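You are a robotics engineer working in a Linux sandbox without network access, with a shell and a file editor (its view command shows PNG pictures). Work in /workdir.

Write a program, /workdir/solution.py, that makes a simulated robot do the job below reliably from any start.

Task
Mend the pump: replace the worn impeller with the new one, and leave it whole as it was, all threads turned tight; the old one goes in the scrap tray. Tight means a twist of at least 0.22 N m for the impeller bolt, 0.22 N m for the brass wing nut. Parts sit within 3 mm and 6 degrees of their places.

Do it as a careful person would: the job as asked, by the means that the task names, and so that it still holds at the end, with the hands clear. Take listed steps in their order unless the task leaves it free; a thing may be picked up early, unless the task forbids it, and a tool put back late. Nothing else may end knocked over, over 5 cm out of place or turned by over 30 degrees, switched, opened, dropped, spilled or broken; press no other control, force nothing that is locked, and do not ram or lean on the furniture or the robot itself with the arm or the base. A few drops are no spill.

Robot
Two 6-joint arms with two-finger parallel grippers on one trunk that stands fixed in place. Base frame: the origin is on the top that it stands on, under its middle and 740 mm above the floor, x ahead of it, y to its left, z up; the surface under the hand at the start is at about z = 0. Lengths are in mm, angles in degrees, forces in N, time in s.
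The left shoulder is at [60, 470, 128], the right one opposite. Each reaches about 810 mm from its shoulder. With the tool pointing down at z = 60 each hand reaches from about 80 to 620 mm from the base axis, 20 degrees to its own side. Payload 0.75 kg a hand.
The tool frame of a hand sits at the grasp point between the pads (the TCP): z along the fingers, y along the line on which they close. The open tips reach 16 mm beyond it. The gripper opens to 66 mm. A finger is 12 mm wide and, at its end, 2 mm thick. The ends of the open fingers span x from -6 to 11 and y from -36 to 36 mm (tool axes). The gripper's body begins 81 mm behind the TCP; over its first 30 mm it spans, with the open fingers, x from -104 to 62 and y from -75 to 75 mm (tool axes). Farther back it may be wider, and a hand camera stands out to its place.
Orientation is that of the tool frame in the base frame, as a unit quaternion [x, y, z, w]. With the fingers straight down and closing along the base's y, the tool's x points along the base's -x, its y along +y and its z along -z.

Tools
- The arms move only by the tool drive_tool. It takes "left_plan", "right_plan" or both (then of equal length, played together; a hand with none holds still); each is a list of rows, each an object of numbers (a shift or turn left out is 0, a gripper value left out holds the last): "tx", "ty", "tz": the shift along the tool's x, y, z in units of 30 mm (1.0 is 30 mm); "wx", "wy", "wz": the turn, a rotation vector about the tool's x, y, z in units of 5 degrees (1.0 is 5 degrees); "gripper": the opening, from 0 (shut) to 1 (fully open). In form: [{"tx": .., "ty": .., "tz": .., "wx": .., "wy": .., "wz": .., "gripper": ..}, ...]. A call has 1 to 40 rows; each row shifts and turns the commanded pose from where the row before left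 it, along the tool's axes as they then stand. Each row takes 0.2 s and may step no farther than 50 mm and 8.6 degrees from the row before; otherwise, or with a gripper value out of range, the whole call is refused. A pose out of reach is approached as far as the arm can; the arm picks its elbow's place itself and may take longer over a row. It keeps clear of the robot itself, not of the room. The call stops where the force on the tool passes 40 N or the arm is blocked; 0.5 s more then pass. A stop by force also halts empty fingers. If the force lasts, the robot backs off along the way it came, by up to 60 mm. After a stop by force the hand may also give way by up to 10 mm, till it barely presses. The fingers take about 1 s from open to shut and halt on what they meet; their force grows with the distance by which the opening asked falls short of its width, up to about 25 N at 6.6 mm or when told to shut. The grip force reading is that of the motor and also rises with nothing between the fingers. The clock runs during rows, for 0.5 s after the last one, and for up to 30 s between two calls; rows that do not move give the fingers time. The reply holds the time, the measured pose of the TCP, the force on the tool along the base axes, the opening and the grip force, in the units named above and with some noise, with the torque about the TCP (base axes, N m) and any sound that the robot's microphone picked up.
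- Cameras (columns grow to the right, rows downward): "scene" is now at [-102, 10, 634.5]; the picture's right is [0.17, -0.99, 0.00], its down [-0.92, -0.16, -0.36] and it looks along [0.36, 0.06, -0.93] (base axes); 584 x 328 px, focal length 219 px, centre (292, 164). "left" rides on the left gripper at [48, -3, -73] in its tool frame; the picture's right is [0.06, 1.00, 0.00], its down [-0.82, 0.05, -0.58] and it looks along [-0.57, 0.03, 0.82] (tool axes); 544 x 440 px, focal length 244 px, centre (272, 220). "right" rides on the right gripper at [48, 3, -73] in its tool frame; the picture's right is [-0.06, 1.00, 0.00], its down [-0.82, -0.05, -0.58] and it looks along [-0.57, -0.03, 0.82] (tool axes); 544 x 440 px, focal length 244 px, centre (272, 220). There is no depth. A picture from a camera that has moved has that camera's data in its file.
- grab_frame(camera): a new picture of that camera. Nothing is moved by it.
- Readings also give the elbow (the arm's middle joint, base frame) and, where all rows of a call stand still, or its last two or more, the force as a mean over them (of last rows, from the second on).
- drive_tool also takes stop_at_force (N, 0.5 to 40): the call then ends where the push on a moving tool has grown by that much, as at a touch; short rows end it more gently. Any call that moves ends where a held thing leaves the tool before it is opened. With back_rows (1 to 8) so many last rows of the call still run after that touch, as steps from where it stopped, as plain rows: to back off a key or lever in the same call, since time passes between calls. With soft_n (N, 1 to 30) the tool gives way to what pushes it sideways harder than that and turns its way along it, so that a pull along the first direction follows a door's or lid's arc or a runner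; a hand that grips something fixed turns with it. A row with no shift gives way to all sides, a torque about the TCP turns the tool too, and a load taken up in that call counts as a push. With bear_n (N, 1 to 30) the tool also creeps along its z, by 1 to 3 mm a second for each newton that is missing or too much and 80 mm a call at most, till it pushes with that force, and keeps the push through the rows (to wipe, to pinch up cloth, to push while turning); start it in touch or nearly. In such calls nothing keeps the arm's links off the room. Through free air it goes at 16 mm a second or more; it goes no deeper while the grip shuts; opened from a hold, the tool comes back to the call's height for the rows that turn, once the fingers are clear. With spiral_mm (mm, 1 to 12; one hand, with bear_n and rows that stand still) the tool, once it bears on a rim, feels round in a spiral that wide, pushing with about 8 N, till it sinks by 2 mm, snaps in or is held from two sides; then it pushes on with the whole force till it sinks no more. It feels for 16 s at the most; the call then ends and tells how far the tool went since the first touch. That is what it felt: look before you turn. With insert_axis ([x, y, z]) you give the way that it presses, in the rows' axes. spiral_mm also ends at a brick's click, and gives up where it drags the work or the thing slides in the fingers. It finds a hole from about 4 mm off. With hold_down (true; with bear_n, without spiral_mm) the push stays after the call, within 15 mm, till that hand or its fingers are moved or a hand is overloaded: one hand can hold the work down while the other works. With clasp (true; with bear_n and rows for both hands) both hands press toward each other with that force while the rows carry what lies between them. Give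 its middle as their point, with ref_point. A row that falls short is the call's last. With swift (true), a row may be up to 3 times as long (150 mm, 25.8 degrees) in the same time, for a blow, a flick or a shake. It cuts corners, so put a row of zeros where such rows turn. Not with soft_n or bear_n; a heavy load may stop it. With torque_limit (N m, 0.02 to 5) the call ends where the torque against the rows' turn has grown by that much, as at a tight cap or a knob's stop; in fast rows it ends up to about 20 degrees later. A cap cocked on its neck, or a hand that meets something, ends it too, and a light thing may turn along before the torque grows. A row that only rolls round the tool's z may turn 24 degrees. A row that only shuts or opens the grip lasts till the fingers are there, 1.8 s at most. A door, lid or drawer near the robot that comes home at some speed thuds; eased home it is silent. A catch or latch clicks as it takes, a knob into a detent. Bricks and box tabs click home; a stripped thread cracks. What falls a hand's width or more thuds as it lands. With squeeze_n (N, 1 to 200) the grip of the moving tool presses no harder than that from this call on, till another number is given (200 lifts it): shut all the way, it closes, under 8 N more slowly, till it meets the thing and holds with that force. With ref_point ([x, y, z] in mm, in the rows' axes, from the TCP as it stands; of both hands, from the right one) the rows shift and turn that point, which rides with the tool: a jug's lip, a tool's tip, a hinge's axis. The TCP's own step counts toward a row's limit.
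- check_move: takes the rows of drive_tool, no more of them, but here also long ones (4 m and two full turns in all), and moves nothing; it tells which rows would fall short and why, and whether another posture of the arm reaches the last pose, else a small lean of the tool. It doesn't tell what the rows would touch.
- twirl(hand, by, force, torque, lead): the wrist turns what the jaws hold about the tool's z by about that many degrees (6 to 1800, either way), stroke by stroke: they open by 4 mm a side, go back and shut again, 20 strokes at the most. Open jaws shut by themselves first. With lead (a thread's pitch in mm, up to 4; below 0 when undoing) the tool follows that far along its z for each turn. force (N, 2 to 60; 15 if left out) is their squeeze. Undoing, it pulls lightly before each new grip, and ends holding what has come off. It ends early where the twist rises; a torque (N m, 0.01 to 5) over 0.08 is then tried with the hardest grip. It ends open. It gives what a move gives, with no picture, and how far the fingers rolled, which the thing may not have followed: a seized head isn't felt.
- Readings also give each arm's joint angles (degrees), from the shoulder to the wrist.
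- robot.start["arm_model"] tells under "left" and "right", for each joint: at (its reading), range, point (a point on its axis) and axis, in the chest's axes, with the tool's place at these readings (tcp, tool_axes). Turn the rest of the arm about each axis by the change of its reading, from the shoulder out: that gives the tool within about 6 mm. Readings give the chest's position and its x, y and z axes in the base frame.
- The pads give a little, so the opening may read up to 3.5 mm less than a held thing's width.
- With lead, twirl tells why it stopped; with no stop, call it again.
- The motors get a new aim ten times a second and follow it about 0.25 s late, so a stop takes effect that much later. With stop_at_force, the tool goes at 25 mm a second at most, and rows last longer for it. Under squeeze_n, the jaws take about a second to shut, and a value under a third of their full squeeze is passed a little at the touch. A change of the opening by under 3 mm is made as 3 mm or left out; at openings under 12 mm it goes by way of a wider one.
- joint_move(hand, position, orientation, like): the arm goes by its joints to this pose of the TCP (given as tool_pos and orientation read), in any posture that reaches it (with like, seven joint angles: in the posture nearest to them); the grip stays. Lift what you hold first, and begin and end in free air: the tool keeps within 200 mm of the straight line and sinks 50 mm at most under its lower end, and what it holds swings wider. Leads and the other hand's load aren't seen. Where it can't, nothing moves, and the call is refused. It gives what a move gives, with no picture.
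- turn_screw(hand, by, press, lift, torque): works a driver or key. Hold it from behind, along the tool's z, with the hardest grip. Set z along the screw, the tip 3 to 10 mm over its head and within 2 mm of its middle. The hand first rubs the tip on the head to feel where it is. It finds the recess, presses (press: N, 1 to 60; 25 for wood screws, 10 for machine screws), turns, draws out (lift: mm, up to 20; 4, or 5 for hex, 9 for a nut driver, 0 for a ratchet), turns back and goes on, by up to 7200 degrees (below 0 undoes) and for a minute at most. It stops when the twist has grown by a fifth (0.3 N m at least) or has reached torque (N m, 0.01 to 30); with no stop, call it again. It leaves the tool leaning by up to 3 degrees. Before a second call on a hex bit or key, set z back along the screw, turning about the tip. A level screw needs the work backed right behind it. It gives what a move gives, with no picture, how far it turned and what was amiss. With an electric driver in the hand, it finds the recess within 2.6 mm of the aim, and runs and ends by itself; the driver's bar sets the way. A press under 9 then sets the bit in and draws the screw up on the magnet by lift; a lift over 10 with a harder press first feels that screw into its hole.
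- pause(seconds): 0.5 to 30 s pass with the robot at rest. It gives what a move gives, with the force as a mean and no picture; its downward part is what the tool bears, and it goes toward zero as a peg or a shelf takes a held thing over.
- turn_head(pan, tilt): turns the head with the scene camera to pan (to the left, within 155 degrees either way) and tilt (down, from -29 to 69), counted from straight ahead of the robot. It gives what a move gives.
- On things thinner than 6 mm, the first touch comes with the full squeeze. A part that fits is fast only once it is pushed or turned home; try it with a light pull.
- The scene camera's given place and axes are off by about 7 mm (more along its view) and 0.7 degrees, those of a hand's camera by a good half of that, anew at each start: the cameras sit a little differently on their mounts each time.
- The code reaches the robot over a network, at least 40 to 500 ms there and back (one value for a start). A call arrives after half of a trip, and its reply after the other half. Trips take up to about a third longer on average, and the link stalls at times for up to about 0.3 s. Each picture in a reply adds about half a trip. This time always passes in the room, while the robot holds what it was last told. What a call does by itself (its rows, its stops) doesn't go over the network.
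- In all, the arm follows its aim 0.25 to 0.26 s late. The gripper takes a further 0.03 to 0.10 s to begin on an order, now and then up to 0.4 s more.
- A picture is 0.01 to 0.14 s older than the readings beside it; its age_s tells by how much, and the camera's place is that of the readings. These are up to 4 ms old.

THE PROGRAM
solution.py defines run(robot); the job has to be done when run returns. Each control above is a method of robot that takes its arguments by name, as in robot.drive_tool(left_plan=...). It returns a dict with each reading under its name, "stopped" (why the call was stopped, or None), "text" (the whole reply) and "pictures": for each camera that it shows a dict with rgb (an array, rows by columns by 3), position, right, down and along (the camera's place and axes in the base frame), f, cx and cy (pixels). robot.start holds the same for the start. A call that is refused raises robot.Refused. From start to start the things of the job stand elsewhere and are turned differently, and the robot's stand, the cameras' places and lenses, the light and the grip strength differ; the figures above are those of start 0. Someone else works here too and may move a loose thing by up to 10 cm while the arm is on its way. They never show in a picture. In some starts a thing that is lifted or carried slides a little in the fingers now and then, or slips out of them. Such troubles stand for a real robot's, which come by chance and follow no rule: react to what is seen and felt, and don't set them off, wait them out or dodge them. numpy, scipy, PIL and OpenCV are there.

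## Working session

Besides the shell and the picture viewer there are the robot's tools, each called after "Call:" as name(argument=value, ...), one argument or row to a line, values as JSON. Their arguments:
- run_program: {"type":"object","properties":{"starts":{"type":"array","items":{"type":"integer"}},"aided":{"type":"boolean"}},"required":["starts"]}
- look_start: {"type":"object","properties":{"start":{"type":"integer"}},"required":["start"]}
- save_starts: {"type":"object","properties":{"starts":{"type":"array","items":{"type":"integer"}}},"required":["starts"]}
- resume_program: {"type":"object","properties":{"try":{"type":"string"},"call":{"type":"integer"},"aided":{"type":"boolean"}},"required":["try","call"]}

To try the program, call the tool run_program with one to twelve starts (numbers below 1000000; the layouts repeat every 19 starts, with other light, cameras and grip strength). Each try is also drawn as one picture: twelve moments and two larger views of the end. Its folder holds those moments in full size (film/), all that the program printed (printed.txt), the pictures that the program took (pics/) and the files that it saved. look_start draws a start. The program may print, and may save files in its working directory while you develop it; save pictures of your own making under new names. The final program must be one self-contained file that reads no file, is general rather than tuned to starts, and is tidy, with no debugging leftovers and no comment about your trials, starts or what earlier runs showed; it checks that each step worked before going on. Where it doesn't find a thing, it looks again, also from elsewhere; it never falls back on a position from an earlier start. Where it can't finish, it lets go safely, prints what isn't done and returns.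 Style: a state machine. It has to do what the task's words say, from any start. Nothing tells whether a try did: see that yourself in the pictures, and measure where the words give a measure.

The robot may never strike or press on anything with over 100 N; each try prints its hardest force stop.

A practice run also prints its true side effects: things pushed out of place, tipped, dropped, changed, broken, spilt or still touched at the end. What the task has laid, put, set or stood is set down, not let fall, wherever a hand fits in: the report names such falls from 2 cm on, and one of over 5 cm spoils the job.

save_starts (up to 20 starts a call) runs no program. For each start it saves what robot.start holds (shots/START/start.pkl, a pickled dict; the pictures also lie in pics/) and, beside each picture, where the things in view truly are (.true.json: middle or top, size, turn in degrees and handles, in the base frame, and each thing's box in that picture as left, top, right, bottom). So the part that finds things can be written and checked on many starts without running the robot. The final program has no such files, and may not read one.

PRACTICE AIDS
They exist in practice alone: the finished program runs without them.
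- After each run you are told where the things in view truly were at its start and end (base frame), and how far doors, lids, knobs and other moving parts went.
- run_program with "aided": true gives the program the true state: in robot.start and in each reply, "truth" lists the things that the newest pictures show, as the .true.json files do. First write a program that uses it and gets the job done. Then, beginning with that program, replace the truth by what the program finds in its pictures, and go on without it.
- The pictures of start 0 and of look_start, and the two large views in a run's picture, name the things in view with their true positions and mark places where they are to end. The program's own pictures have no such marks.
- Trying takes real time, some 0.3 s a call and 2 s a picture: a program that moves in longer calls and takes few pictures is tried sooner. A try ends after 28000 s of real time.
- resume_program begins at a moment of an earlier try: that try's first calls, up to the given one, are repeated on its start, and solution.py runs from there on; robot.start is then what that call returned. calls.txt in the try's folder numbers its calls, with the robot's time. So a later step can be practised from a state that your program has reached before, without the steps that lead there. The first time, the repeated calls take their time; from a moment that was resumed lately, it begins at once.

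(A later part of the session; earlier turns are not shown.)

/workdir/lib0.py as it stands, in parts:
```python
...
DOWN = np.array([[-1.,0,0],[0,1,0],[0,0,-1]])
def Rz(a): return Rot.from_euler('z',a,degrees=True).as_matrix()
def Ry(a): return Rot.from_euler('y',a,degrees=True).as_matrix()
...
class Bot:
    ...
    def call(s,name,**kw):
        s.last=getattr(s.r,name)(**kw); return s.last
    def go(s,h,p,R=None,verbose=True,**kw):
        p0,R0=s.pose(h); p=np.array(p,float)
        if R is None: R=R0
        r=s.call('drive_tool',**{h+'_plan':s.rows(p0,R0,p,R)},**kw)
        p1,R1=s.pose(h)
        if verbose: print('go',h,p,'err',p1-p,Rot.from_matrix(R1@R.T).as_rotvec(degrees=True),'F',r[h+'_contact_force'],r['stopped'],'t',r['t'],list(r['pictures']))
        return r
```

Call:
run_program(
  starts=[14],
  aided=true,
)

```text
start 14: the program ran to its end; ended at 31 s after 30 calls; force stops 0; side effects: none; picture: runs/003_start14/film.png
truly, at the start (base frame, mm): new impeller middle [122.0, -127.0, 10.0], turned -100.0 degrees; pump strainer middle [190.0, 50.0, 134.0], turned -90.0 degrees; brass wing nut middle [190.0, 112.0, 154.0], turned -90.0 degrees; brass wing nut middle [190.0, -12.0, 154.0], turned -90.0 degrees; worn impeller middle [190.0, 50.0, 108.0], turned -90.0 degrees; scrap tray top [63.0, -282.0, 4.0], turned 75.0 degrees; yellow hex key middle [259.0, -186.0, 62.0], turned 0.0 degrees; leaflet middle [446.0, 203.0, 133.0], turned -88.0 degrees; scrap tray middle [63.0, -282.0, 15.0], turned -105.0 degrees
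truly, at the end (base frame, mm): new impeller middle [122.0, -127.0, 10.0], turned -100.0 degrees; pump strainer middle [190.0, 50.0, 134.0], turned -90.0 degrees; impeller bolt middle [190.0, 50.0, 120.0], turned -90.0 degrees; brass wing nut middle [190.0, 112.0, 154.0], turned -90.0 degrees; brass wing nut middle [190.0, -12.0, 154.0], turned -90.0 degrees; worn impeller middle [190.0, 50.0, 108.0], turned -90.0 degrees; scrap tray top [63.0, -282.0, 4.0], turned 75.0 degrees; yellow hex key middle [259.0, -186.0, 62.0], turned 0.0 degrees; scrap tray middle [63.0, -282.0, 15.0], turned -105.0 degrees; leaflet middle [446.0, 203.0, 133.0], turned -88.0 degrees
o left [300. 300. 220.] err [ 0.  -2.4  1.5] [-0.5 -0.5  0.1] F [6.1, -8.5, 5.8] None t 9.1 []
go left [260. 300. 300.] err [-2.8  6.   1.3] [-0.7 -1.1 -0.3] F [-6.8, 4.6, -9.5] None t 10.8 []
go left [190. 112. 260.] err [1.1 3.1 0.8] [0.5 0.5 0.4] F [-4.0, 12.3, -7.5] None t 13.1 []
go left [190. 112. 200.] err [ 0.9 -4.   5.1] [-0.5 -0.1 -0.1] F [1.7, -3.2, 5.7] None t 14.5 []
[{'name': 'new impeller', 'centre': [122.0, -127.0, 10.0], 'size': [80.0, 80.0, 20.0], 'yaw': -100.0, 'tilt': 0, 'foot_top_z': [0.0, 20.0]}, {'name': 'pump strainer', 'centre': [190.0, 50.0, 134.0], 'size': [164.0, 164.0, 52.0], 'yaw': -90.0, 'tilt': 0, 'foot_top_z': [108.0, 160.0]}, {'name': 'brass wing nut', 'centre': [190.0, 112.0, 154.0], 'size': [39.0, 16.0, 24.0], 'yaw': -90.0, 'tilt': 0, 'foot_top_z': [142.0, 166.0]}, {'name': 'brass wing nut', 'centre': [190.0, -12.0, 154.0], 'size': [39.0, 16.0, 24.0], 'yaw': -90.0, 'tilt': 0, 'foot_top_z': [142.0, 166.0]}, {'name': 'worn impeller', 'centre': [190.0, 50.0, 108.0], 'size': [80.0, 80.0, 20.0], 'yaw': -90.0, 'tilt': 0, 'foot_top_z': [98.0, 118.0]}, {'name': 'scrap tray', 'top':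 [63.0, -282.0, 4.0], 'size': [116.0, 116.0], 'yaw': 75.0}, {'name': 'yellow hex key', 'centre': [259.0, -186.0, 62.0], 'size': [78.0, 15.0, 116.0], 'yaw': 0.0, 'tilt': 2, 'foot_top_z': [3.0, 121.0]}, {'name': 'leaflet', 'centre': [446.0, 203.0, 133.0], 'size': [420.0, 193.0, 265.0], 'yaw': -88.0, 'tilt': 0, 'foot_top_z': [0.0, 265.0]}, {'name': 'scrap tray', 'centre': [63.0, -282.0, 15.0], 'size': [125.0, 125.0, 30.0], 'yaw': -105.0, 'tilt': 0, 'foot_top_z': [0.0, 30.0]}]
go left [190. 200. 200.] err [-0.1 -3.2 -9.4] [ 1.3  0.5 -0. ] F [4.9, -11.4, 4.0] None t 16.2 []
go left [190. 200. 110.] err [-1.2 -0.9  2.8] [ 0.2 -0.2 -0.7] F [6.6, -9.6, -0.4] None t 17.9 []
go left [190. 300. 250.] err [-1.5  5.1 -3.5] [-1.2 -0.1 -0.3] F [-4.1, 2.9, -6.7] None t 20.1 []
go right [ 100. -200.  200.] err [ 1.2  3.5 -0.4] [-0.5 -0.3 -0.7] F [1.8, 12.0, 5.0] None t 22.0 []
go right [ 122. -127.   60.] err [-2.4 -2.4  7.4] [ 1.  -0.5  0.6] F [-1.3, -1.8, 3.8] None t 23.5 []
go right [ 122. -127.  200.] err [  0.7   0.3 -18.2] [-2.1  0.6  0.2] F [-0.4, 1.2, -7.6] None t 25.3 []
go right [ 259. -186.  170.] err [0.3 2.4 8.2] [1.3 0.2 0. ] F [6.3, 8.3, 4.2] None t 26.8 []
go right [ 259. -260.  170.] err [-0.2  1.1 -1.3] [ 0.3  0.6 -0.2] F [8.3, 8.7, 3.8] None t 28.5 []
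go right [ 259. -260.   70.] err [ 2.1  1.1 10.1] [ 0.5 -1.8  1. ] F [0.5, 0.8, 6.4] None t 30.0 []
```

```bash
cd /workdir; ls -R runs/003_start14 | head -60; cat runs/003_start14/calls.txt | head -12 | cut -c1-250; cut -c1-330 runs/003_start14/printed.txt | head -70
```

```text
runs/003_start14:
calls.txt
film
film.png
pics
printed.txt
solution.py

runs/003_start14/film:
00_0s.png
01_5s.png
02_5s.png
03_11s.png
04_16s.png
05_16s.png
06_22s.png
07_22s.png
08_29s.png
09_30s.png
10_30s.png
11_31s.png

runs/003_start14/pics:
000_left.json
000_left.png
000_right.json
000_right.png
000_scene.json
000_scene.png
009_left.json
009_left.png
011_left.json
011_left.png
015_left.json
015_left.png
017_left.json
017_left.png
020_left.json
020_left.png
022_left.json
022_left.png
027_right.json
027_right.png
030_right.json
030_right.png
034_right.json
034_right.png
035_scene.json
035_scene.png
1 1.6 s drive_tool
2 2.5 s drive_tool
3 3.4 s drive_tool
4 4.3 s drive_tool
5 5.2 s drive_tool
6 6.0 s drive_tool
7 7.5 s drive_tool
8 7.7 s grab_frame
9 9.1 s drive_tool
10 9.2 s grab_frame
11 10.8 s drive_tool
12 13.1 s drive_tool
['stopped', 'text', 't', 'left_tool_pos', 'left_orientation', 'left_contact_force', 'left_ft_torque', 'left_opening', 'left_grip_force', 'left_joint angles', 'left_elbow', 'right_tool_pos', 'right_orientation', 'right_contact_force', 'right_ft_torque', 'right_opening', 'right_grip_force', 'right_joint angles', 'right_elbow', 'ch
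['Refused', '__class__', '__delattr__', '__dict__', '__dir__', '__doc__', '__eq__', '__firstlineno__', '__format__', '__ge__', '__getattr__', '__getattribute__', '__getstate__', '__gt__', '__hash__', '__init__', '__init_subclass__', '__le__', '__lt__', '__module__', '__ne__', '__new__', '__reduce__', '__reduce_ex__', '__repr__',
[{'name': 'new impeller', 'centre': [122.0, -127.0, 10.0], 'size': [80.0, 80.0, 20.0], 'yaw': -100.0, 'tilt': 0, 'foot_top_z': [0.0, 20.0]}, {'name': 'pump strainer', 'centre': [190.0, 50.0, 134.0], 'size': [164.0, 164.0, 52.0], 'yaw': -90.0, 'tilt': 0, 'foot_top_z': [108.0, 160.0]}, {'name': 'brass wing nut', 'centre': [190.0, 
go left [250. 190. 300.] err [ 1.6 -2.  -3.3] [0.8 0.5 0. ] F [6.3, -12.7, 9.5] None t 1.6 []
t: 1.6
left_tool_pos: [251.6, 188.0, 296.7]
left_orientation: [0.0, 1.0, 0.007, -0.004]
left_contact_force: [6.3, -12.7, 9.5]
left_ft_torque: [0.24, 0.1, 0.06]
left_opening: 66.0
left_grip_force: 0.1
left_joint angles: [55.8, -1.4, 0.0, 78.5, 0.0, 103.9, 55.7]
left_elbow: [88.9, 426.9, 429.1]
right_tool_pos: [268.6, -110.0, 316.2]
right_orientation: [-0.001, 1.0, -0.005, -0.003]
right_contact_force: [-2.7, -3.7, -4.4]
right_ft_torque: [0.13, -0.12, 0.0]
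right_opening: 66.0
right_grip_force: 0.1
right_joint angles: [59.9, 16.5, 0.0, 50.5, 0.0, 113.7, 59.8]
right_elbow: [130.9, -346.9, 399.1]
left joints allow a turn about the tool's z of: [230.0, -120.0]
chest position: [0.1, -0.0, 128.0]
chest axes: [[1.0, 0.0, 0.0], [0.0, 1.0, 0.0], [0.0, 0.0, 1.0]]
head pan, tilt: [-0.9, 61.2]
[251.4 189.2 296.1] [0.0, 1.0, 0.004, -0.005] 2.5
[251.4 189.4 296.1] [0.0, 1.0, 0.004, -0.005] 3.4
[251.3 189.5 296.1] [0.0, 1.0, 0.004, -0.005] 4.3
go left [250. 190. 300.] err [ 0.3  0.4 -0.9] [ 0.3  0.1 -0.1] F [6.7, -9.1, 4.7] None t 5.2 []
go left [250. 190. 300.] err [-0.6  0.4 -0.5] [ 0.3  0.  -0.1] F [2.3, -1.8, -4.5] None t 6.0 []
go left [300. 200. 220.] err [ 0.4 -1.7  2.7] [-0.7  0.3  0.4] F [7.4, -10.7, 3.8] None t 7.5 []
taken ['stopped', 'text', 'taken', 'truth', 'pictures']
go left [300. 300. 220.] err [ 0.  -2.4  1.5] [-0.5 -0.5  0.1] F [6.1, -8.5, 5.8] None t 9.1 []
go left [260. 300. 300.] err [-2.8  6.   1.3] [-0.7 -1.1 -0.3] F [-6.8, 4.6, -9.5] None t 10.8 []
go left [190. 112. 260.] err [1.1 3.1 0.8] [0.5 0.5 0.4] F [-4.0, 12.3, -7.5] None t 13.1 []
go left [190. 112. 200.] err [ 0.9 -4.   5.1] [-0.5 -0.1 -0.1] F [1.7, -3.2, 5.7] None t 14.5 []
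[{'name': 'new impeller', 'centre': [122.0, -127.0, 10.0], 'size': [80.0, 80.0, 20.0], 'yaw': -100.0, 'tilt': 0, 'foot_top_z': [0.0, 20.0]}, {'name': 'pump strainer', 'centre': [190.0, 50.0, 134.0], 'size': [164.0, 164.0, 52.0], 'yaw': -90.0, 'tilt': 0, 'foot_top_z': [108.0, 160.0]}, {'name': 'brass wing nut', 'centre': [190.0, 
go left [190. 200. 200.] err [-0.1 -3.2 -9.4] [ 1.3  0.5 -0. ] F [4.9, -11.4, 4.0] None t 16.2 []
go left [190. 200. 110.] err [-1.2 -0.9  2.8] [ 0.2 -0.2 -0.7] F [6.6, -9.6, -0.4] None t 17.9 []
go left [190. 300. 250.] err [-1.5  5.1 -3.5] [-1.2 -0.1 -0.3] F [-4.1, 2.9, -6.7] None t 20.1 []
go right [ 100. -200.  200.] err [ 1.2  3.5 -0.4] [-0.5 -0.3 -0.7] F [1.8, 12.0, 5.0] None t 22.0 []
go right [ 122. -127.   60.] err [-2.4 -2.4  7.4] [ 1.  -0.5  0.6] F [-1.3, -1.8, 3.8] None t 23.5 []
go right [ 122. -127.  200.] err [  0.7   0.3 -18.2] [-2.1  0.6  0.2] F [-0.4, 1.2, -7.6] None t 25.3 []
go right [ 259. -186.  170.] err [0.3 2.4 8.2] [1.3 0.2 0. ] F [6.3, 8.3, 4.2] None t 26.8 []
go right [ 259. -260.  170.] err [-0.2  1.1 -1.3] [ 0.3  0.6 -0.2] F [8.3, 8.7, 3.8] None t 28.5 []
go right [ 259. -260.   70.] err [ 2.1  1.1 10.1] [ 0.5 -1.8  1. ] F [0.5, 0.8, 6.4] None t 30.0 []
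```

View /workdir/runs/003_start14/film.png

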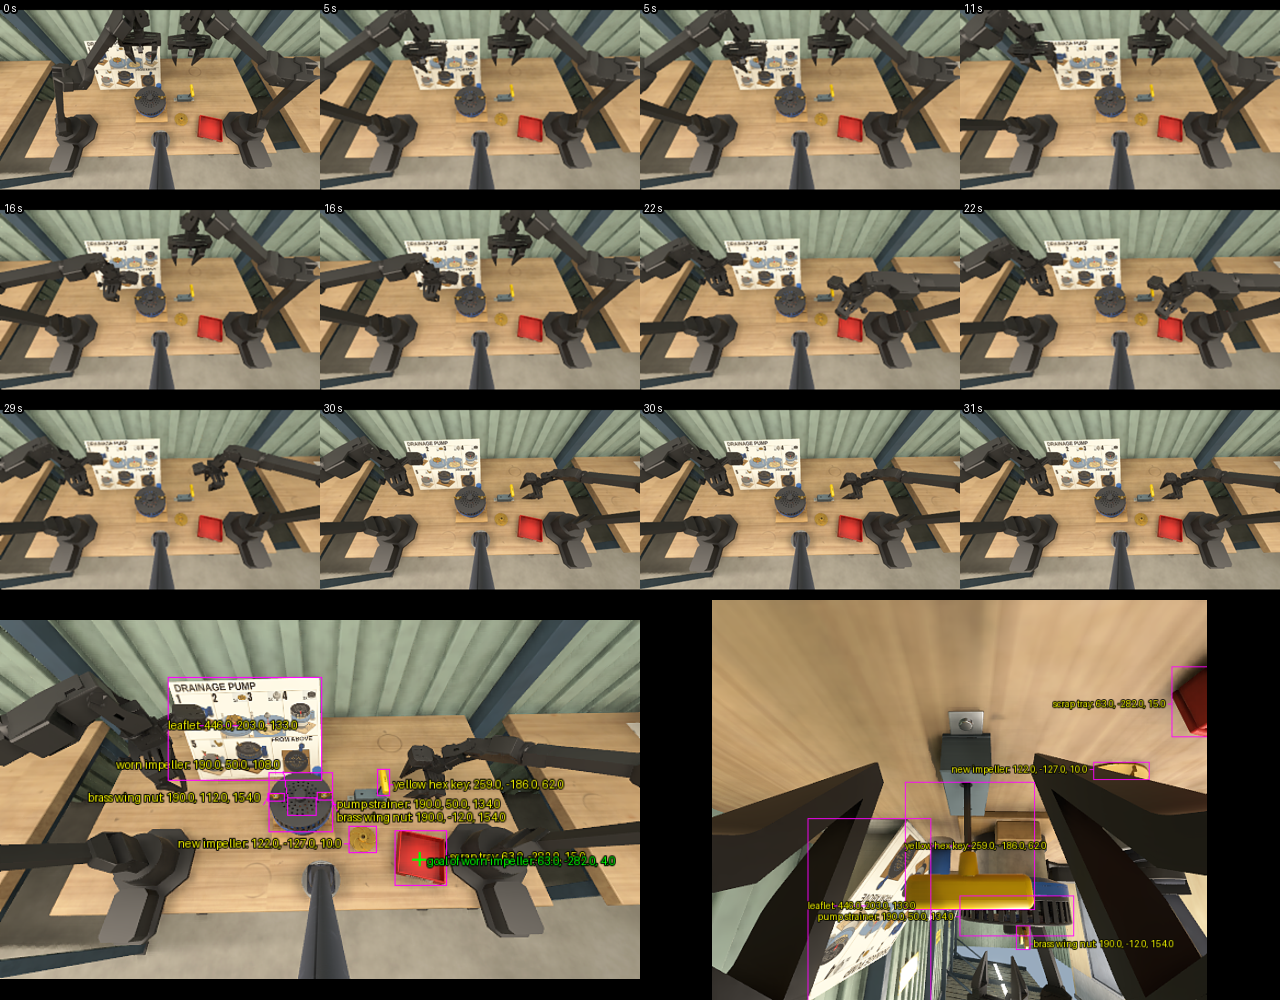

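```bash
cd /workdir; cat > mont.py <<'EOF'
import sys,glob
from PIL import Image, ImageDraw
def mont(files,out='v/a.png',cols=3,rot=True,scale=1.0,crop=None):
    ims=[]
    for f in files:
        im=Image.open(f).convert('RGB')
        if crop: im=im.crop(crop)
        if rot and 'scene' not in f and 'film' not in f: im=im.rotate(180)
        if scale!=1: im=im.resize((int(im.width*scale),int(im.height*scale)),Image.LANCZOS)
        ImageDraw.Draw(im).text((3,3),f.split('/')[-1],fill=(255,0,255))
        ims.append(im)
    w=max(i.width for i in ims);h=max(i.height for i in ims)
    cols=min(cols,len(ims))
    s=Image.new('RGB',(w*cols,h*((len(ims)+cols-1)//cols)))
    for j,i in enumerate(ims): s.paste(i,((j%cols)*w,(j//cols)*h))
    s.save(out)
if __name__=='__main__':
    import argparse
    a=argparse.ArgumentParser(); a.add_argument('files',nargs='+'); a.add_argument('-c',type=int,default=3); a.add_argument('-s',type=float,default=1); a.add_argument('-n',action='store_true'); a.add_argument('--crop',type=int,nargs=4); a.add_argument('-o',default='v/a.png')
    a=a.parse_args(); mont(a.files,a.o,a.c,not a.n,a.s,a.crop)
EOF
P=runs/003_start14/pics; python3 mont.py $P/009_left.png $P/011_left.png $P/015_left.png $P/017_left.png $P/020_left.png $P/022_left.png $P/027_right.png $P/030_right.png $P/034_right.png
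```

```text
(no output)
```

View /workdir/v/a.png

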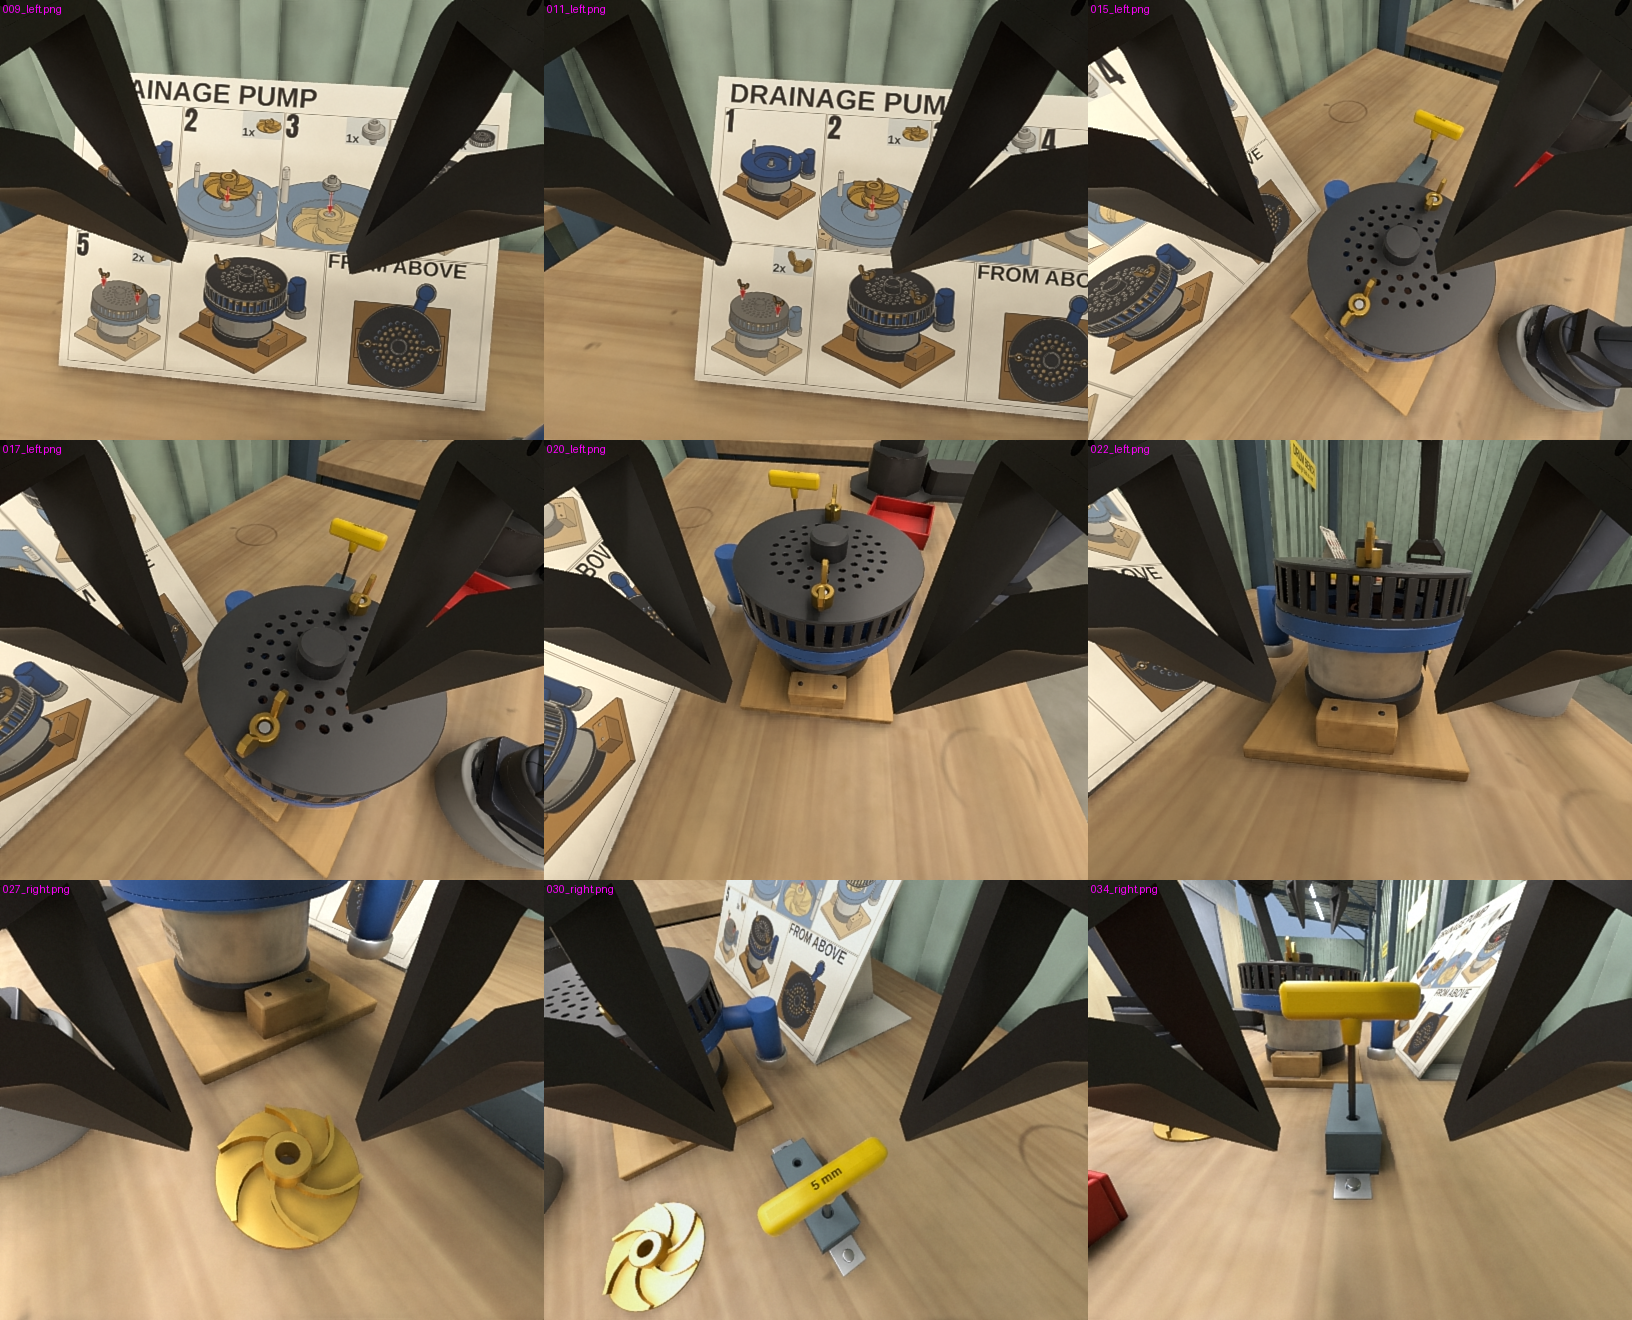

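```bash
cd /workdir; P=runs/003_start14/pics; python3 -c "
from PIL import Image
P='$P/'
def c(f,b,s):
    im=Image.open(P+f).rotate(180).crop(b); return im.resize((im.width*s,im.height*s),Image.BICUBIC)
s=Image.new('RGB',(1500,1100))
s.paste(c('009_left.png',(175,105,400,255),4),(0,0))
s.paste(c('027_right.png',(210,220,360,370),4),(900,0))
s.paste(c('017_left.png',(220,230,320,330),5),(0,600))
s.paste(c('022_left.png',(230,60,330,160),5),(500,600))
s.paste(c('011_left.png',(180,125,280,225),5),(1000,600))
s.save('v/a.png')"
```

```text
(no output)
```

View /workdir/v/a.png

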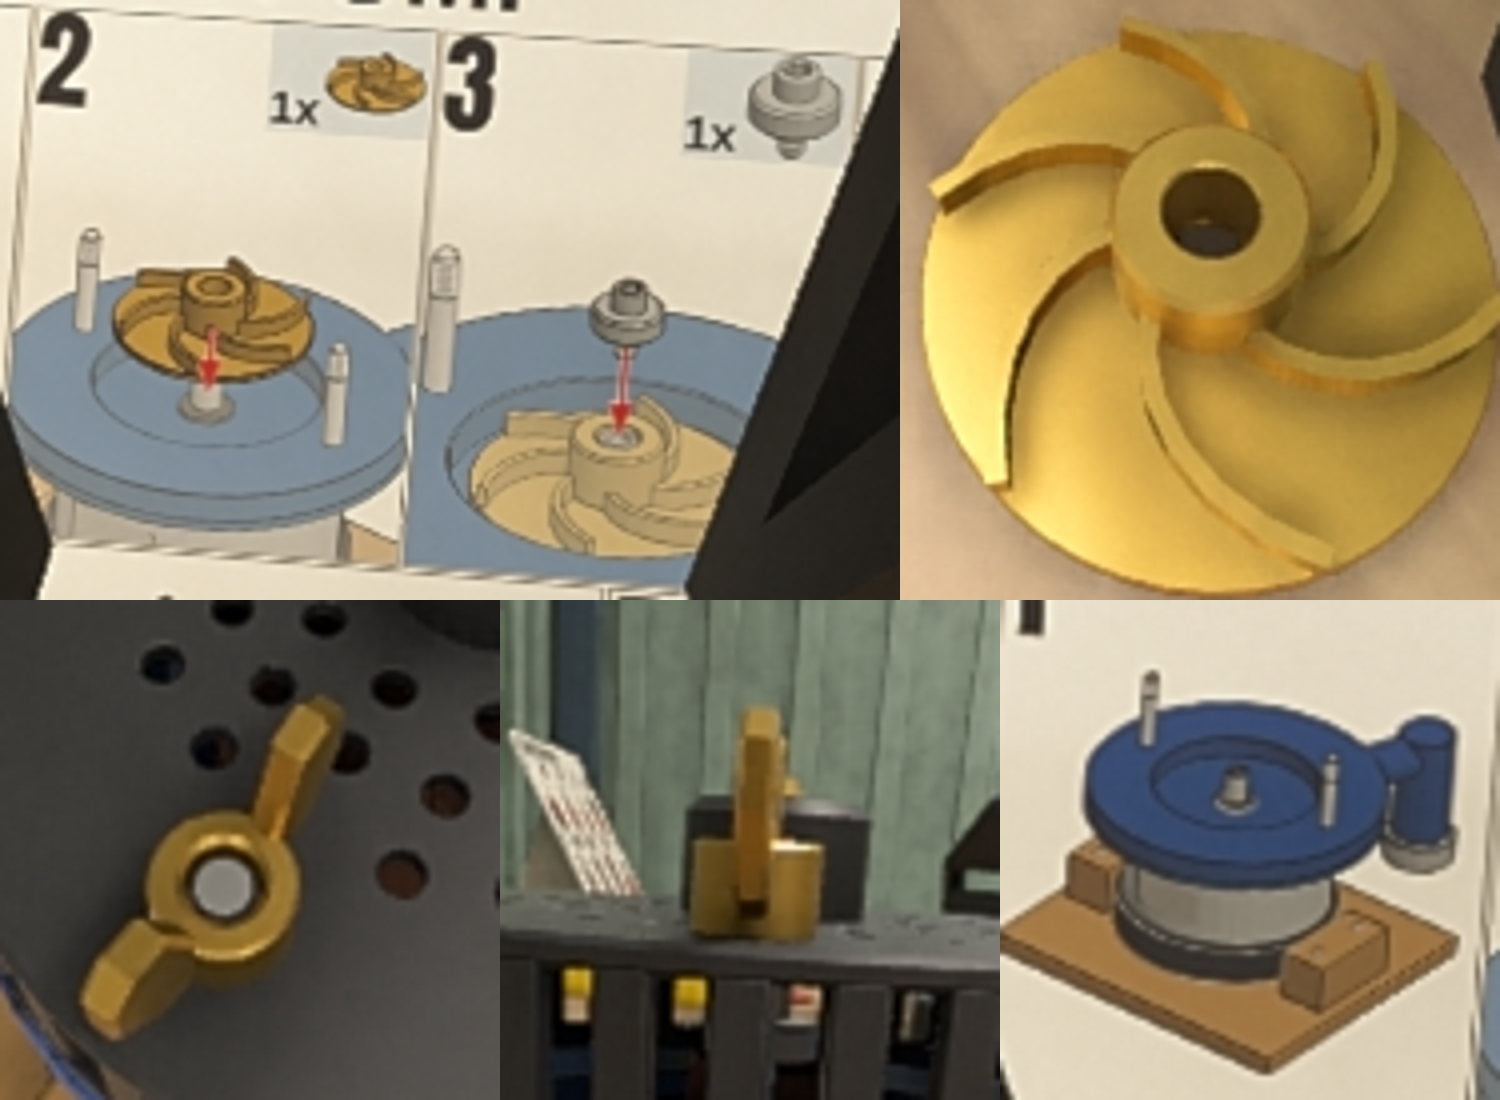

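```bash
cd /workdir; cat >> lib0.py <<'EOF'
def shot(b,h,tag=''):
    r=b.r.grab_frame(camera=h); pic=r['pictures'][h]
    b.log.append(dict(h=h,tag=tag,pic=pic,read={k:v for k,v in b.last.items() if k not in('pictures','text')},truth=r.get('truth')))
    return pic
def save(b,name='log.pkl'):
    pickle.dump(dict(start=b.r.start,log=b.log),open(name,'wb'))
def truth(r,name):
    return [t for t in r['truth'] if t['name']==name]
EOF
cat > solution.py <<'EOF'
import sys; sys.path.insert(0,'/workdir')
from lib0 import *
def run(robot):
    b=Bot(robot)
    c=np.array(truth(robot.start,'pump strainer')[0]['centre']); c[2]=0
    rng=np.random.default_rng(0)
    b.go('right',[250,-400,300],DOWN)
    for h,s in (('left',1),('right',-1)):
        for k,(d,z,yaw,pit) in enumerate([(62,260,-60,0),(62,220,-90,0),(62,195,-90,0),(62,195,-45,0),(62,195,0,0),(62,195,30,0),(62,195,-130,0),(30,200,-70,0),(0,200,-70,0),(0,200,-20,0),(60,200,-70,-15),(90,200,-70,-25),(100,240,-70,10),(120,280,-70,0),(62,220,-90,0)]):
            if h=='right' and d==0: d=45
            R=Rz(yaw*s)@Ry(pit)@DOWN
            p=c+[0,s*d,z]
            b.go(h,p,R,verbose=False); b.go(h,p,R); b.call('pause',seconds=0.5)
            shot(b,h)
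        b.go(h,[250,s*400,300],DOWN)
    save(b)
EOF
```

```text
(no output)
```

Call:
run_program(
  starts=[14,2,15],
  aided=true,
)

```text
start 14: the program ran to its end; ended at 134 s after 123 calls; force stops 0; side effects: none; picture: runs/004_start14/film.png
truly, at the start (base frame, mm): new impeller middle [122.0, -127.0, 10.0], turned -100.0 degrees; pump strainer middle [190.0, 50.0, 134.0], turned -90.0 degrees; brass wing nut middle [190.0, 112.0, 154.0], turned -90.0 degrees; brass wing nut middle [190.0, -12.0, 154.0], turned -90.0 degrees; worn impeller middle [190.0, 50.0, 108.0], turned -90.0 degrees; scrap tray top [63.0, -282.0, 4.0], turned 75.0 degrees; yellow hex key middle [259.0, -186.0, 62.0], turned 0.0 degrees; leaflet middle [446.0, 203.0, 133.0], turned -88.0 degrees; scrap tray middle [63.0, -282.0, 15.0], turned -105.0 degrees
truly, at the end (base frame, mm): new impeller middle [122.0, -127.0, 10.0], turned -100.0 degrees; pump strainer middle [190.0, 50.0, 134.0], turned -90.0 degrees; brass wing nut middle [190.0, 112.0, 154.0], turned -90.0 degrees; brass wing nut middle [190.0, -12.0, 154.0], turned -90.0 degrees; worn impeller middle [190.0, 50.0, 108.0], turned -90.0 degrees; scrap tray top [63.0, -282.0, 4.0], turned 75.0 degrees; yellow hex key middle [259.0, -186.0, 62.0], turned 0.0 degrees; leaflet middle [446.0, 203.0, 133.0], turned -88.0 degrees; scrap tray middle [63.0, -282.0, 15.0], turned -105.0 degrees
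0.2  0.2] F [-1.4, 4.6, -1.5] None t 32.0 []
go left [190.  80. 200.] err [-0.5 -0.4  0. ] [-0.2  0.1  0.1] F [-5.0, 14.6, -6.1] None t 36.6 []
go left [190.  50. 200.] err [ 0.5 -0.6  0.4] [0.  0.  0.1] F [-4.1, 15.4, -6.8] None t 39.8 []
go left [190.  50. 200.] err [ 0.  -1.2 -0.9] [ 0.2 -0.  -0. ] F [1.9, -7.5, 4.8] None t 44.3 []
go left [190. 110. 200.] err [ 0.6  1.5 -1.7] [ 0.1  0.2 -0.2] F [2.9, -11.0, 1.4] None t 48.8 []
go left [190. 140. 200.] err [0.5 0.8 0.3] [-0.2 -0.1  0.1] F [4.6, -11.7, 3.5] None t 52.2 []
go left [190. 150. 240.] err [0.3 0.4 0.4] [ 0.3  0.  -0.1] F [-4.8, 13.5, -8.4] None t 56.2 []
go left [190. 170. 280.] err [-0.3  0.4 -0.5] [-0.2 -0.  -0. ] F [3.6, -13.0, 7.8] None t 59.6 []
go left [190. 112. 220.] err [ 0.2 -0.6 -2.1] [-0.2 -0.2 -0.2] F [-4.0, 12.9, -5.6] None t 63.4 []
go left [250. 400. 300.] err [ 4.3 -4.2 -7. ] [-0.1  1.6 -0.7] F [1.3, -1.2, -8.1] None t 67.9 []
go right [190. -12. 260.] err [ 0.   2.2 -0.7] [-0.1 -0.5  0. ] F [-6.8, -23.7, -12.7] None t 71.6 []
go right [190. -12. 220.] err [ 0.2 -0.4 -0.3] [0.2 0.1 0.3] F [6.4, 22.0, 8.0] None t 75.4 []
go right [190. -12. 195.] err [1.  0.4 0.8] [ 0.2 -0.3 -0.2] F [4.1, 17.1, 3.3] None t 78.6 []
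go right [190. -12. 195.] err [-1.6 -1.3  1.3] [-0.2  0.3  0. ] F [-1.1, -0.9, -2.2] None t 82.8 []
go right [190. -12. 195.] err [-1.   0.4  2.1] [ 0.3  0.1 -0.2] F [0.8, 6.2, 2.1] None t 87.0 []
go right [190. -12. 195.] err [1.  0.3 2.3] [ 0.6 -0.1 -0.2] F [3.6, 9.6, 6.2] None t 90.8 []
go right [190. -12. 195.] err [ 0.6 -0.5  1.3] [ 0.1 -0.3 -0.2] F [1.1, 1.9, 4.1] None t 98.2 []
go right [190.  20. 200.] err [ 0.7 -0.1  0. ] [-0.1 -0.1  0.2] F [-6.0, -23.6, -9.6] None t 102.8 []
go right [190.   5. 200.] err [ 0.   0.  -1.8] [-0.5  0.3 -0.2] F [2.4, 11.4, -1.2] None t 106.2 []
go right [190.   5. 200.] err [ 0.2 -1.1  2.3] [ 0.4 -0.2 -0.1] F [5.1, 14.2, 3.2] None t 110.6 []
go right [190. -10. 200.] err [-0.4  0.5 -0.4] [-0.1  0.2 -0.1] F [4.5, 17.5, 4.7] None t 115.1 []
go right [190. -40. 200.] err [ 1.  -0.8  0.7] [ 0.3 -0.2  0. ] F [5.1, 14.3, 3.7] None t 118.6 []
go right [190. -50. 240.] err [-0.4 -0.3  0.8] [-0.4  0.1  0.2] F [-6.2, -19.6, -10.8] None t 122.6 []
go right [190. -70. 280.] err [ 0.3 -1.   0.2] [ 0.3 -0.2  0. ] F [5.2, 19.2, 10.2] None t 126.1 []
go right [190. -12. 220.] err [1.7 0.1 1.3] [ 0.2 -0.1  0.3] F [-5.9, -19.8, -8.5] None t 129.7 []
go right [ 250. -400.  300.] err [ 4.6  4.3 -2.4] [0.6 0.6 0.7] F [9.2, 3.8, 6.8] None t 134.3 []

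start 2: the program ran to its end; ended at 154 s after 123 calls; force stops 0; side effects: none; picture: runs/004_start2/film.png
truly, at the start (base frame, mm): new impeller middle [185.0, -94.0, 10.0], turned 157.0 degrees; pump strainer middle [190.0, 50.0, 134.0], turned -90.0 degrees; brass wing nut middle [190.0, 112.0, 154.0], turned -90.0 degrees; brass wing nut middle [190.0, -12.0, 154.0], turned -90.0 degrees; worn impeller middle [190.0, 50.0, 108.0], turned -90.0 degrees; scrap tray top [123.0, -233.0, 4.0], turned 93.0 degrees; yellow hex key middle [259.0, -186.0, 62.0], turned 0.0 degrees; scrap tray middle [123.0, -233.0, 15.0], turned -87.0 degrees; leaflet middle [480.0, 330.0, 133.0], turned -99.0 degrees
truly, at the end (base frame, mm): new impeller middle [185.0, -94.0, 10.0], turned 157.0 degrees; pump strainer middle [190.0, 50.0, 134.0], turned -90.0 degrees; brass wing nut middle [190.0, 112.0, 154.0], turned -90.0 degrees; brass wing nut middle [190.0, -12.0, 154.0], turned -90.0 degrees; worn impeller middle [190.0, 50.0, 108.0], turned -90.0 degrees; scrap tray top [123.0, -233.0, 4.0], turned 93.0 degrees; yellow hex key middle [259.0, -186.0, 62.0], turned 0.0 degrees; leaflet middle [480.0, 330.0, 133.0], turned -99.0 degrees; scrap tray middle [123.0, -233.0, 15.0], turned -87.0 degrees
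0.8 -2.1] [ 0.5  0.1 -0.1] F [0.4, -1.2, -1.7] None t 36.5 []
go left [190.  80. 200.] err [-0.9  0.6 -0.3] [0.  0.  0.2] F [-2.9, 10.9, -4.1] None t 41.7 []
go left [190.  50. 200.] err [-1.1 -1.7  0.9] [-0.1 -0.1  0.2] F [-3.5, 13.0, -6.2] None t 45.6 []
go left [190.  50. 200.] err [ 0.1 -1.8 -4.1] [ 0.5  0.3 -0. ] F [2.1, -8.6, 3.8] None t 50.6 []
go left [190. 110. 200.] err [ 0.1 -0.2 -2.5] [0.5 0.  0.1] F [0.8, -7.2, -1.7] None t 55.7 []
go left [190. 140. 200.] err [-0.7  0.7  1.4] [-0.7 -0.1 -0.4] F [2.6, -8.1, 4.2] None t 59.8 []
go left [190. 150. 240.] err [1.5 0.3 0.6] [0.  0.  0.2] F [-3.4, 11.3, -6.5] None t 64.5 []
go left [190. 170. 280.] err [ 0.8 -0.5  0.4] [-0.5 -0.2 -0. ] F [4.6, -10.5, 7.0] None t 68.5 []
go left [190. 112. 220.] err [-0.3 -0.5 -1.3] [ 0.1 -0.1 -0.2] F [-3.7, 9.6, -4.9] None t 72.8 []
go left [250. 400. 300.] err [-0.1 -3.4 -5.3] [-0.1  1.1 -0.9] F [1.6, -1.1, -6.3] None t 77.7 []
go right [190. -12. 260.] err [0.  2.3 2.1] [ 0.3 -0.2  0.3] F [1.0, 1.9, 5.2] None t 81.7 []
go right [190. -12. 220.] err [-1.4 -0.6 -0.7] [ 0.2 -0.1  0.1] F [3.1, 10.8, 0.1] None t 86.4 []
go right [190. -12. 195.] err [ 0.2 -0.2  1.1] [0.2 0.3 0.1] F [3.9, 18.0, 4.8] None t 90.2 []
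go right [190. -12. 195.] err [ 0.4 -1.   2.2] [ 0.  -0.1 -0.1] F [-1.6, -8.2, -6.2] None t 95.1 []
go right [190. -12. 195.] err [0.1 0.2 2.1] [ 0.3 -0.1 -0.1] F [1.9, 8.8, 4.4] None t 99.9 []
go right [190. -12. 195.] err [-0.3 -0.3  0.2] [ 0.2 -0.1 -0.3] F [2.5, 6.2, 4.9] None t 104.5 []
go right [190. -12. 195.] err [-0.3 -1.1  0.9] [-0.1  0.  -0.2] F [-3.3, -14.3, -4.7] None t 112.4 []
go right [190.  20. 200.] err [ 0.   1.1 -0.2] [0.1 0.1 0. ] F [2.0, 5.8, 5.4] None t 117.7 []
go right [190.   5. 200.] err [ 1.5 -0.3  0.1] [ 0.   0.  -0.2] F [5.3, 18.6, 4.3] None t 121.5 []
go right [190.   5. 200.] err [ 1.7 -2.2  2.6] [ 0.1 -0.1 -0.7] F [-1.1, -4.9, -5.9] None t 126.5 []
go right [190. -10. 200.] err [ 0.7  0.7 -0.2] [-0.   0.2  0.2] F [3.3, 14.7, 2.4] None t 131.7 []
go right [190. -40. 200.] err [ 0.2 -1.8  0.3] [ 0.1 -0.1  0.2] F [3.0, 13.9, 2.5] None t 135.8 []
go right [190. -50. 240.] err [0.2 0.  0.6] [-0.3  0.2 -0. ] F [-4.8, -17.4, -9.0] None t 140.5 []
go right [190. -70. 280.] err [0.3 0.1 0.4] [ 0.1 -0.3 -0.2] F [5.0, 15.8, 8.7] None t 144.6 []
go right [190. -12. 220.] err [0.2 3.1 0.2] [ 0.3 -0.   0.5] F [-4.7, -17.7, -7.4] None t 148.7 []
go right [ 250. -400.  300.] err [ 2.3  3.7 -3.5] [0.5 0.8 0.3] F [4.2, 2.8, -1.1] None t 153.7 []

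start 15: the program ran to its end; ended at 146 s after 123 calls; force stops 0; side effects: none; picture: runs/004_start15/film.png
truly, at the start (base frame, mm): new impeller middle [48.0, -120.0, 10.0], turned -85.0 degrees; pump strainer middle [190.0, 0.0, 134.0], turned -90.0 degrees; brass wing nut middle [190.0, 62.0, 154.0], turned -90.0 degrees; brass wing nut middle [190.0, -62.0, 154.0], turned -90.0 degrees; worn impeller middle [190.0, 0.0, 108.0], turned -90.0 degrees; scrap tray top [44.0, -265.0, 4.0], turned 95.0 degrees; yellow hex key middle [259.0, -236.0, 62.0], turned 0.0 degrees; scrap tray middle [44.0, -265.0, 15.0], turned -85.0 degrees; leaflet middle [464.0, 80.0, 133.0], turned -98.0 degrees
truly, at the end (base frame, mm): new impeller middle [48.0, -120.0, 10.0], turned -85.0 degrees; pump strainer middle [190.0, 0.0, 134.0], turned -90.0 degrees; brass wing nut middle [190.0, 62.0, 154.0], turned -90.0 degrees; brass wing nut middle [190.0, -62.0, 154.0], turned -90.0 degrees; worn impeller middle [190.0, 0.0, 108.0], turned -90.0 degrees; scrap tray top [44.0, -265.0, 4.0], turned 95.0 degrees; yellow hex key middle [259.0, -236.0, 62.0], turned 0.0 degrees; scrap tray middle [44.0, -265.0, 15.0], turned -85.0 degrees; leaflet middle [464.0, 80.0, 133.0], turned -98.0 degrees
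0.3] F [-2.4, 6.1, -2.2] None t 34.9 []
go left [190.  30. 200.] err [ 0.2 -1.  -0.2] [ 0.  -0.2 -0. ] F [-4.1, 14.0, -5.2] None t 39.9 []
go left [190.   0. 200.] err [ 0.4 -1.5  0.1] [0.1 0.2 0.5] F [-4.7, 17.0, -7.3] None t 43.7 []
go left [190.   0. 200.] err [-1.5 -1.6 -3.8] [0.5 0.1 0.1] F [2.5, -12.7, 6.2] None t 48.5 []
go left [190.  60. 200.] err [ 0.1  0.1 -1.3] [-0.3  0.  -0.1] F [4.8, -15.5, 3.5] None t 53.5 []
go left [190.  90. 200.] err [1.2 1.1 0.3] [-0.2 -0.   0.4] F [5.2, -13.1, 2.2] None t 57.3 []
go left [190. 100. 240.] err [-0.3  0.2 -1. ] [0.2 0.2 0. ] F [-6.2, 14.1, -8.9] None t 61.8 []
go left [190. 120. 280.] err [1.3 0.6 0.4] [-0.3  0.  -0. ] F [4.5, -15.4, 9.4] None t 65.6 []
go left [190.  62. 220.] err [-1.5  0.3 -0.2] [ 0.  -0.2 -0.4] F [-4.5, 13.9, -6.0] None t 69.6 []
go left [250. 400. 300.] err [ 4.9 -6.6 -6.7] [-0.6  1.1 -0.6] F [5.9, -2.3, 0.2] None t 74.5 []
go right [190. -62. 260.] err [-0.9  1.9  0.4] [-0.1 -0.2  0.1] F [-2.1, -6.7, -2.1] None t 78.0 []
go right [190. -62. 220.] err [-0.2  0.2 -7.1] [-0.7  0.2  0.4] F [5.5, 16.8, 5.7] None t 82.2 []
go right [190. -62. 195.] err [ 0.3  0.6 -0.1] [0.  0.2 0.2] F [6.1, 15.8, 4.8] None t 85.9 []
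go right [190. -62. 195.] err [ 0.  -1.5  1.8] [ 0.3 -0.1 -0.3] F [3.9, 15.1, 5.1] None t 90.6 []
go right [190. -62. 195.] err [-0.3 -0.1  5.8] [ 0.6 -0.3 -0.2] F [-4.2, -12.9, -6.9] None t 95.2 []
go right [190. -62. 195.] err [0.2 1.3 2.4] [ 0.5 -0.  -0.3] F [0.2, 2.0, 5.8] None t 99.5 []
go right [190. -62. 195.] err [ 0.4 -1.6 -2.8] [-0.7 -0.1 -0.1] F [-3.6, -12.4, -6.4] None t 107.1 []
go right [190. -30. 200.] err [-0.2 -0.1 -0.6] [ 0.   0.2 -0.1] F [-3.2, -15.9, -5.3] None t 112.1 []
go right [190. -45. 200.] err [ 0.  -2.4  0.6] [-0.1 -0.3 -0.1] F [5.1, 18.3, 6.2] None t 115.8 []
go right [190. -45. 200.] err [ 1.6 -0.1  6.6] [ 1.  -0.2 -0.5] F [-2.8, -10.9, -6.5] None t 120.6 []
go right [190. -60. 200.] err [ 0.1  0.4 -0.5] [ 0.1 -0.1 -0.1] F [4.0, 14.3, 3.4] None t 125.5 []
go right [190. -90. 200.] err [ 0.2 -0.8  1. ] [0.3 0.1 0.3] F [4.6, 11.3, 3.4] None t 129.3 []
go right [ 190. -100.  240.] err [1.  0.7 0.9] [-0.3  0.2  0.1] F [-5.6, -14.3, -8.3] None t 133.7 []
go right [ 190. -120.  280.] err [ 0.2 -0.5  1.2] [ 0.1  0.1 -0.1] F [3.2, 14.5, 9.4] None t 137.5 []
go right [190. -62. 220.] err [-0.1  0.7  0.9] [ 0.2 -0.1  0.3] F [-4.8, -14.8, -6.4] None t 141.5 []
go right [ 250. -400.  300.] err [ 2.4  5.7 -6.2] [0.2 0.8 0.8] F [6.4, 2.0, 0.0] None t 146.3 []
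```

```bash
cd /workdir; ls runs/004_start14; cat > vis0.py <<'EOF'
import numpy as np, cv2, pickle
from scipy.spatial.transform import Rotation as Rot
np.set_printoptions(precision=2, suppress=True, linewidth=200)
def camof(pic):
    R=np.array([pic['right'],pic['down'],pic['along']],float).T
    u,s,vt=np.linalg.svd(R); return np.array(pic['position'],float),u@vt
def proj(P,C,R,pic):
    q=(np.asarray(P,float)-C)@R
    return np.stack([pic['cx']+pic['f']*q[...,0]/q[...,2],pic['cy']+pic['f']*q[...,1]/q[...,2]],-1)
def rect(pic,C,R,c,z,half=100,res=0.4):
    g=np.arange(-half,half,res)
    X,Y=np.meshgrid(-g,-g,indexing='ij')
    P=np.stack([c[0]+X,c[1]+Y,np.full_like(X,z)],-1)
    uv=proj(P,C,R,pic).astype(np.float32)
    return cv2.remap(pic['rgb'],uv[...,0],uv[...,1],cv2.INTER_CUBIC)
def show(ims,cols=3,out='v/a.png'):
    h=max(i.shape[0] for i in ims);w=max(i.shape[1] for i in ims)
    s=np.zeros((h*((len(ims)+cols-1)//cols),w*cols,3),np.uint8)
    for j,i in enumerate(ims):
        if i.ndim==2: i=np.dstack([i]*3)
        s[(j//cols)*h:(j//cols)*h+i.shape[0],(j%cols)*w:(j%cols)*w+i.shape[1]]=i
    cv2.imwrite(out,s[...,::-1])
EOF
python3 -c "
from vis0 import *
d=pickle.load(open('runs/004_start14/log.pkl','rb'))
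ims=[]
for k in [0,1,4,15,16,19]:
    pic=d['log'][k]['pic'];C,R=camof(pic)
    ims.append(rect(pic,C,R,(190,50),142))
show(ims)
"
```

```text
calls.txt
film
film.png
log.pkl
pics
printed.txt
solution.py
```

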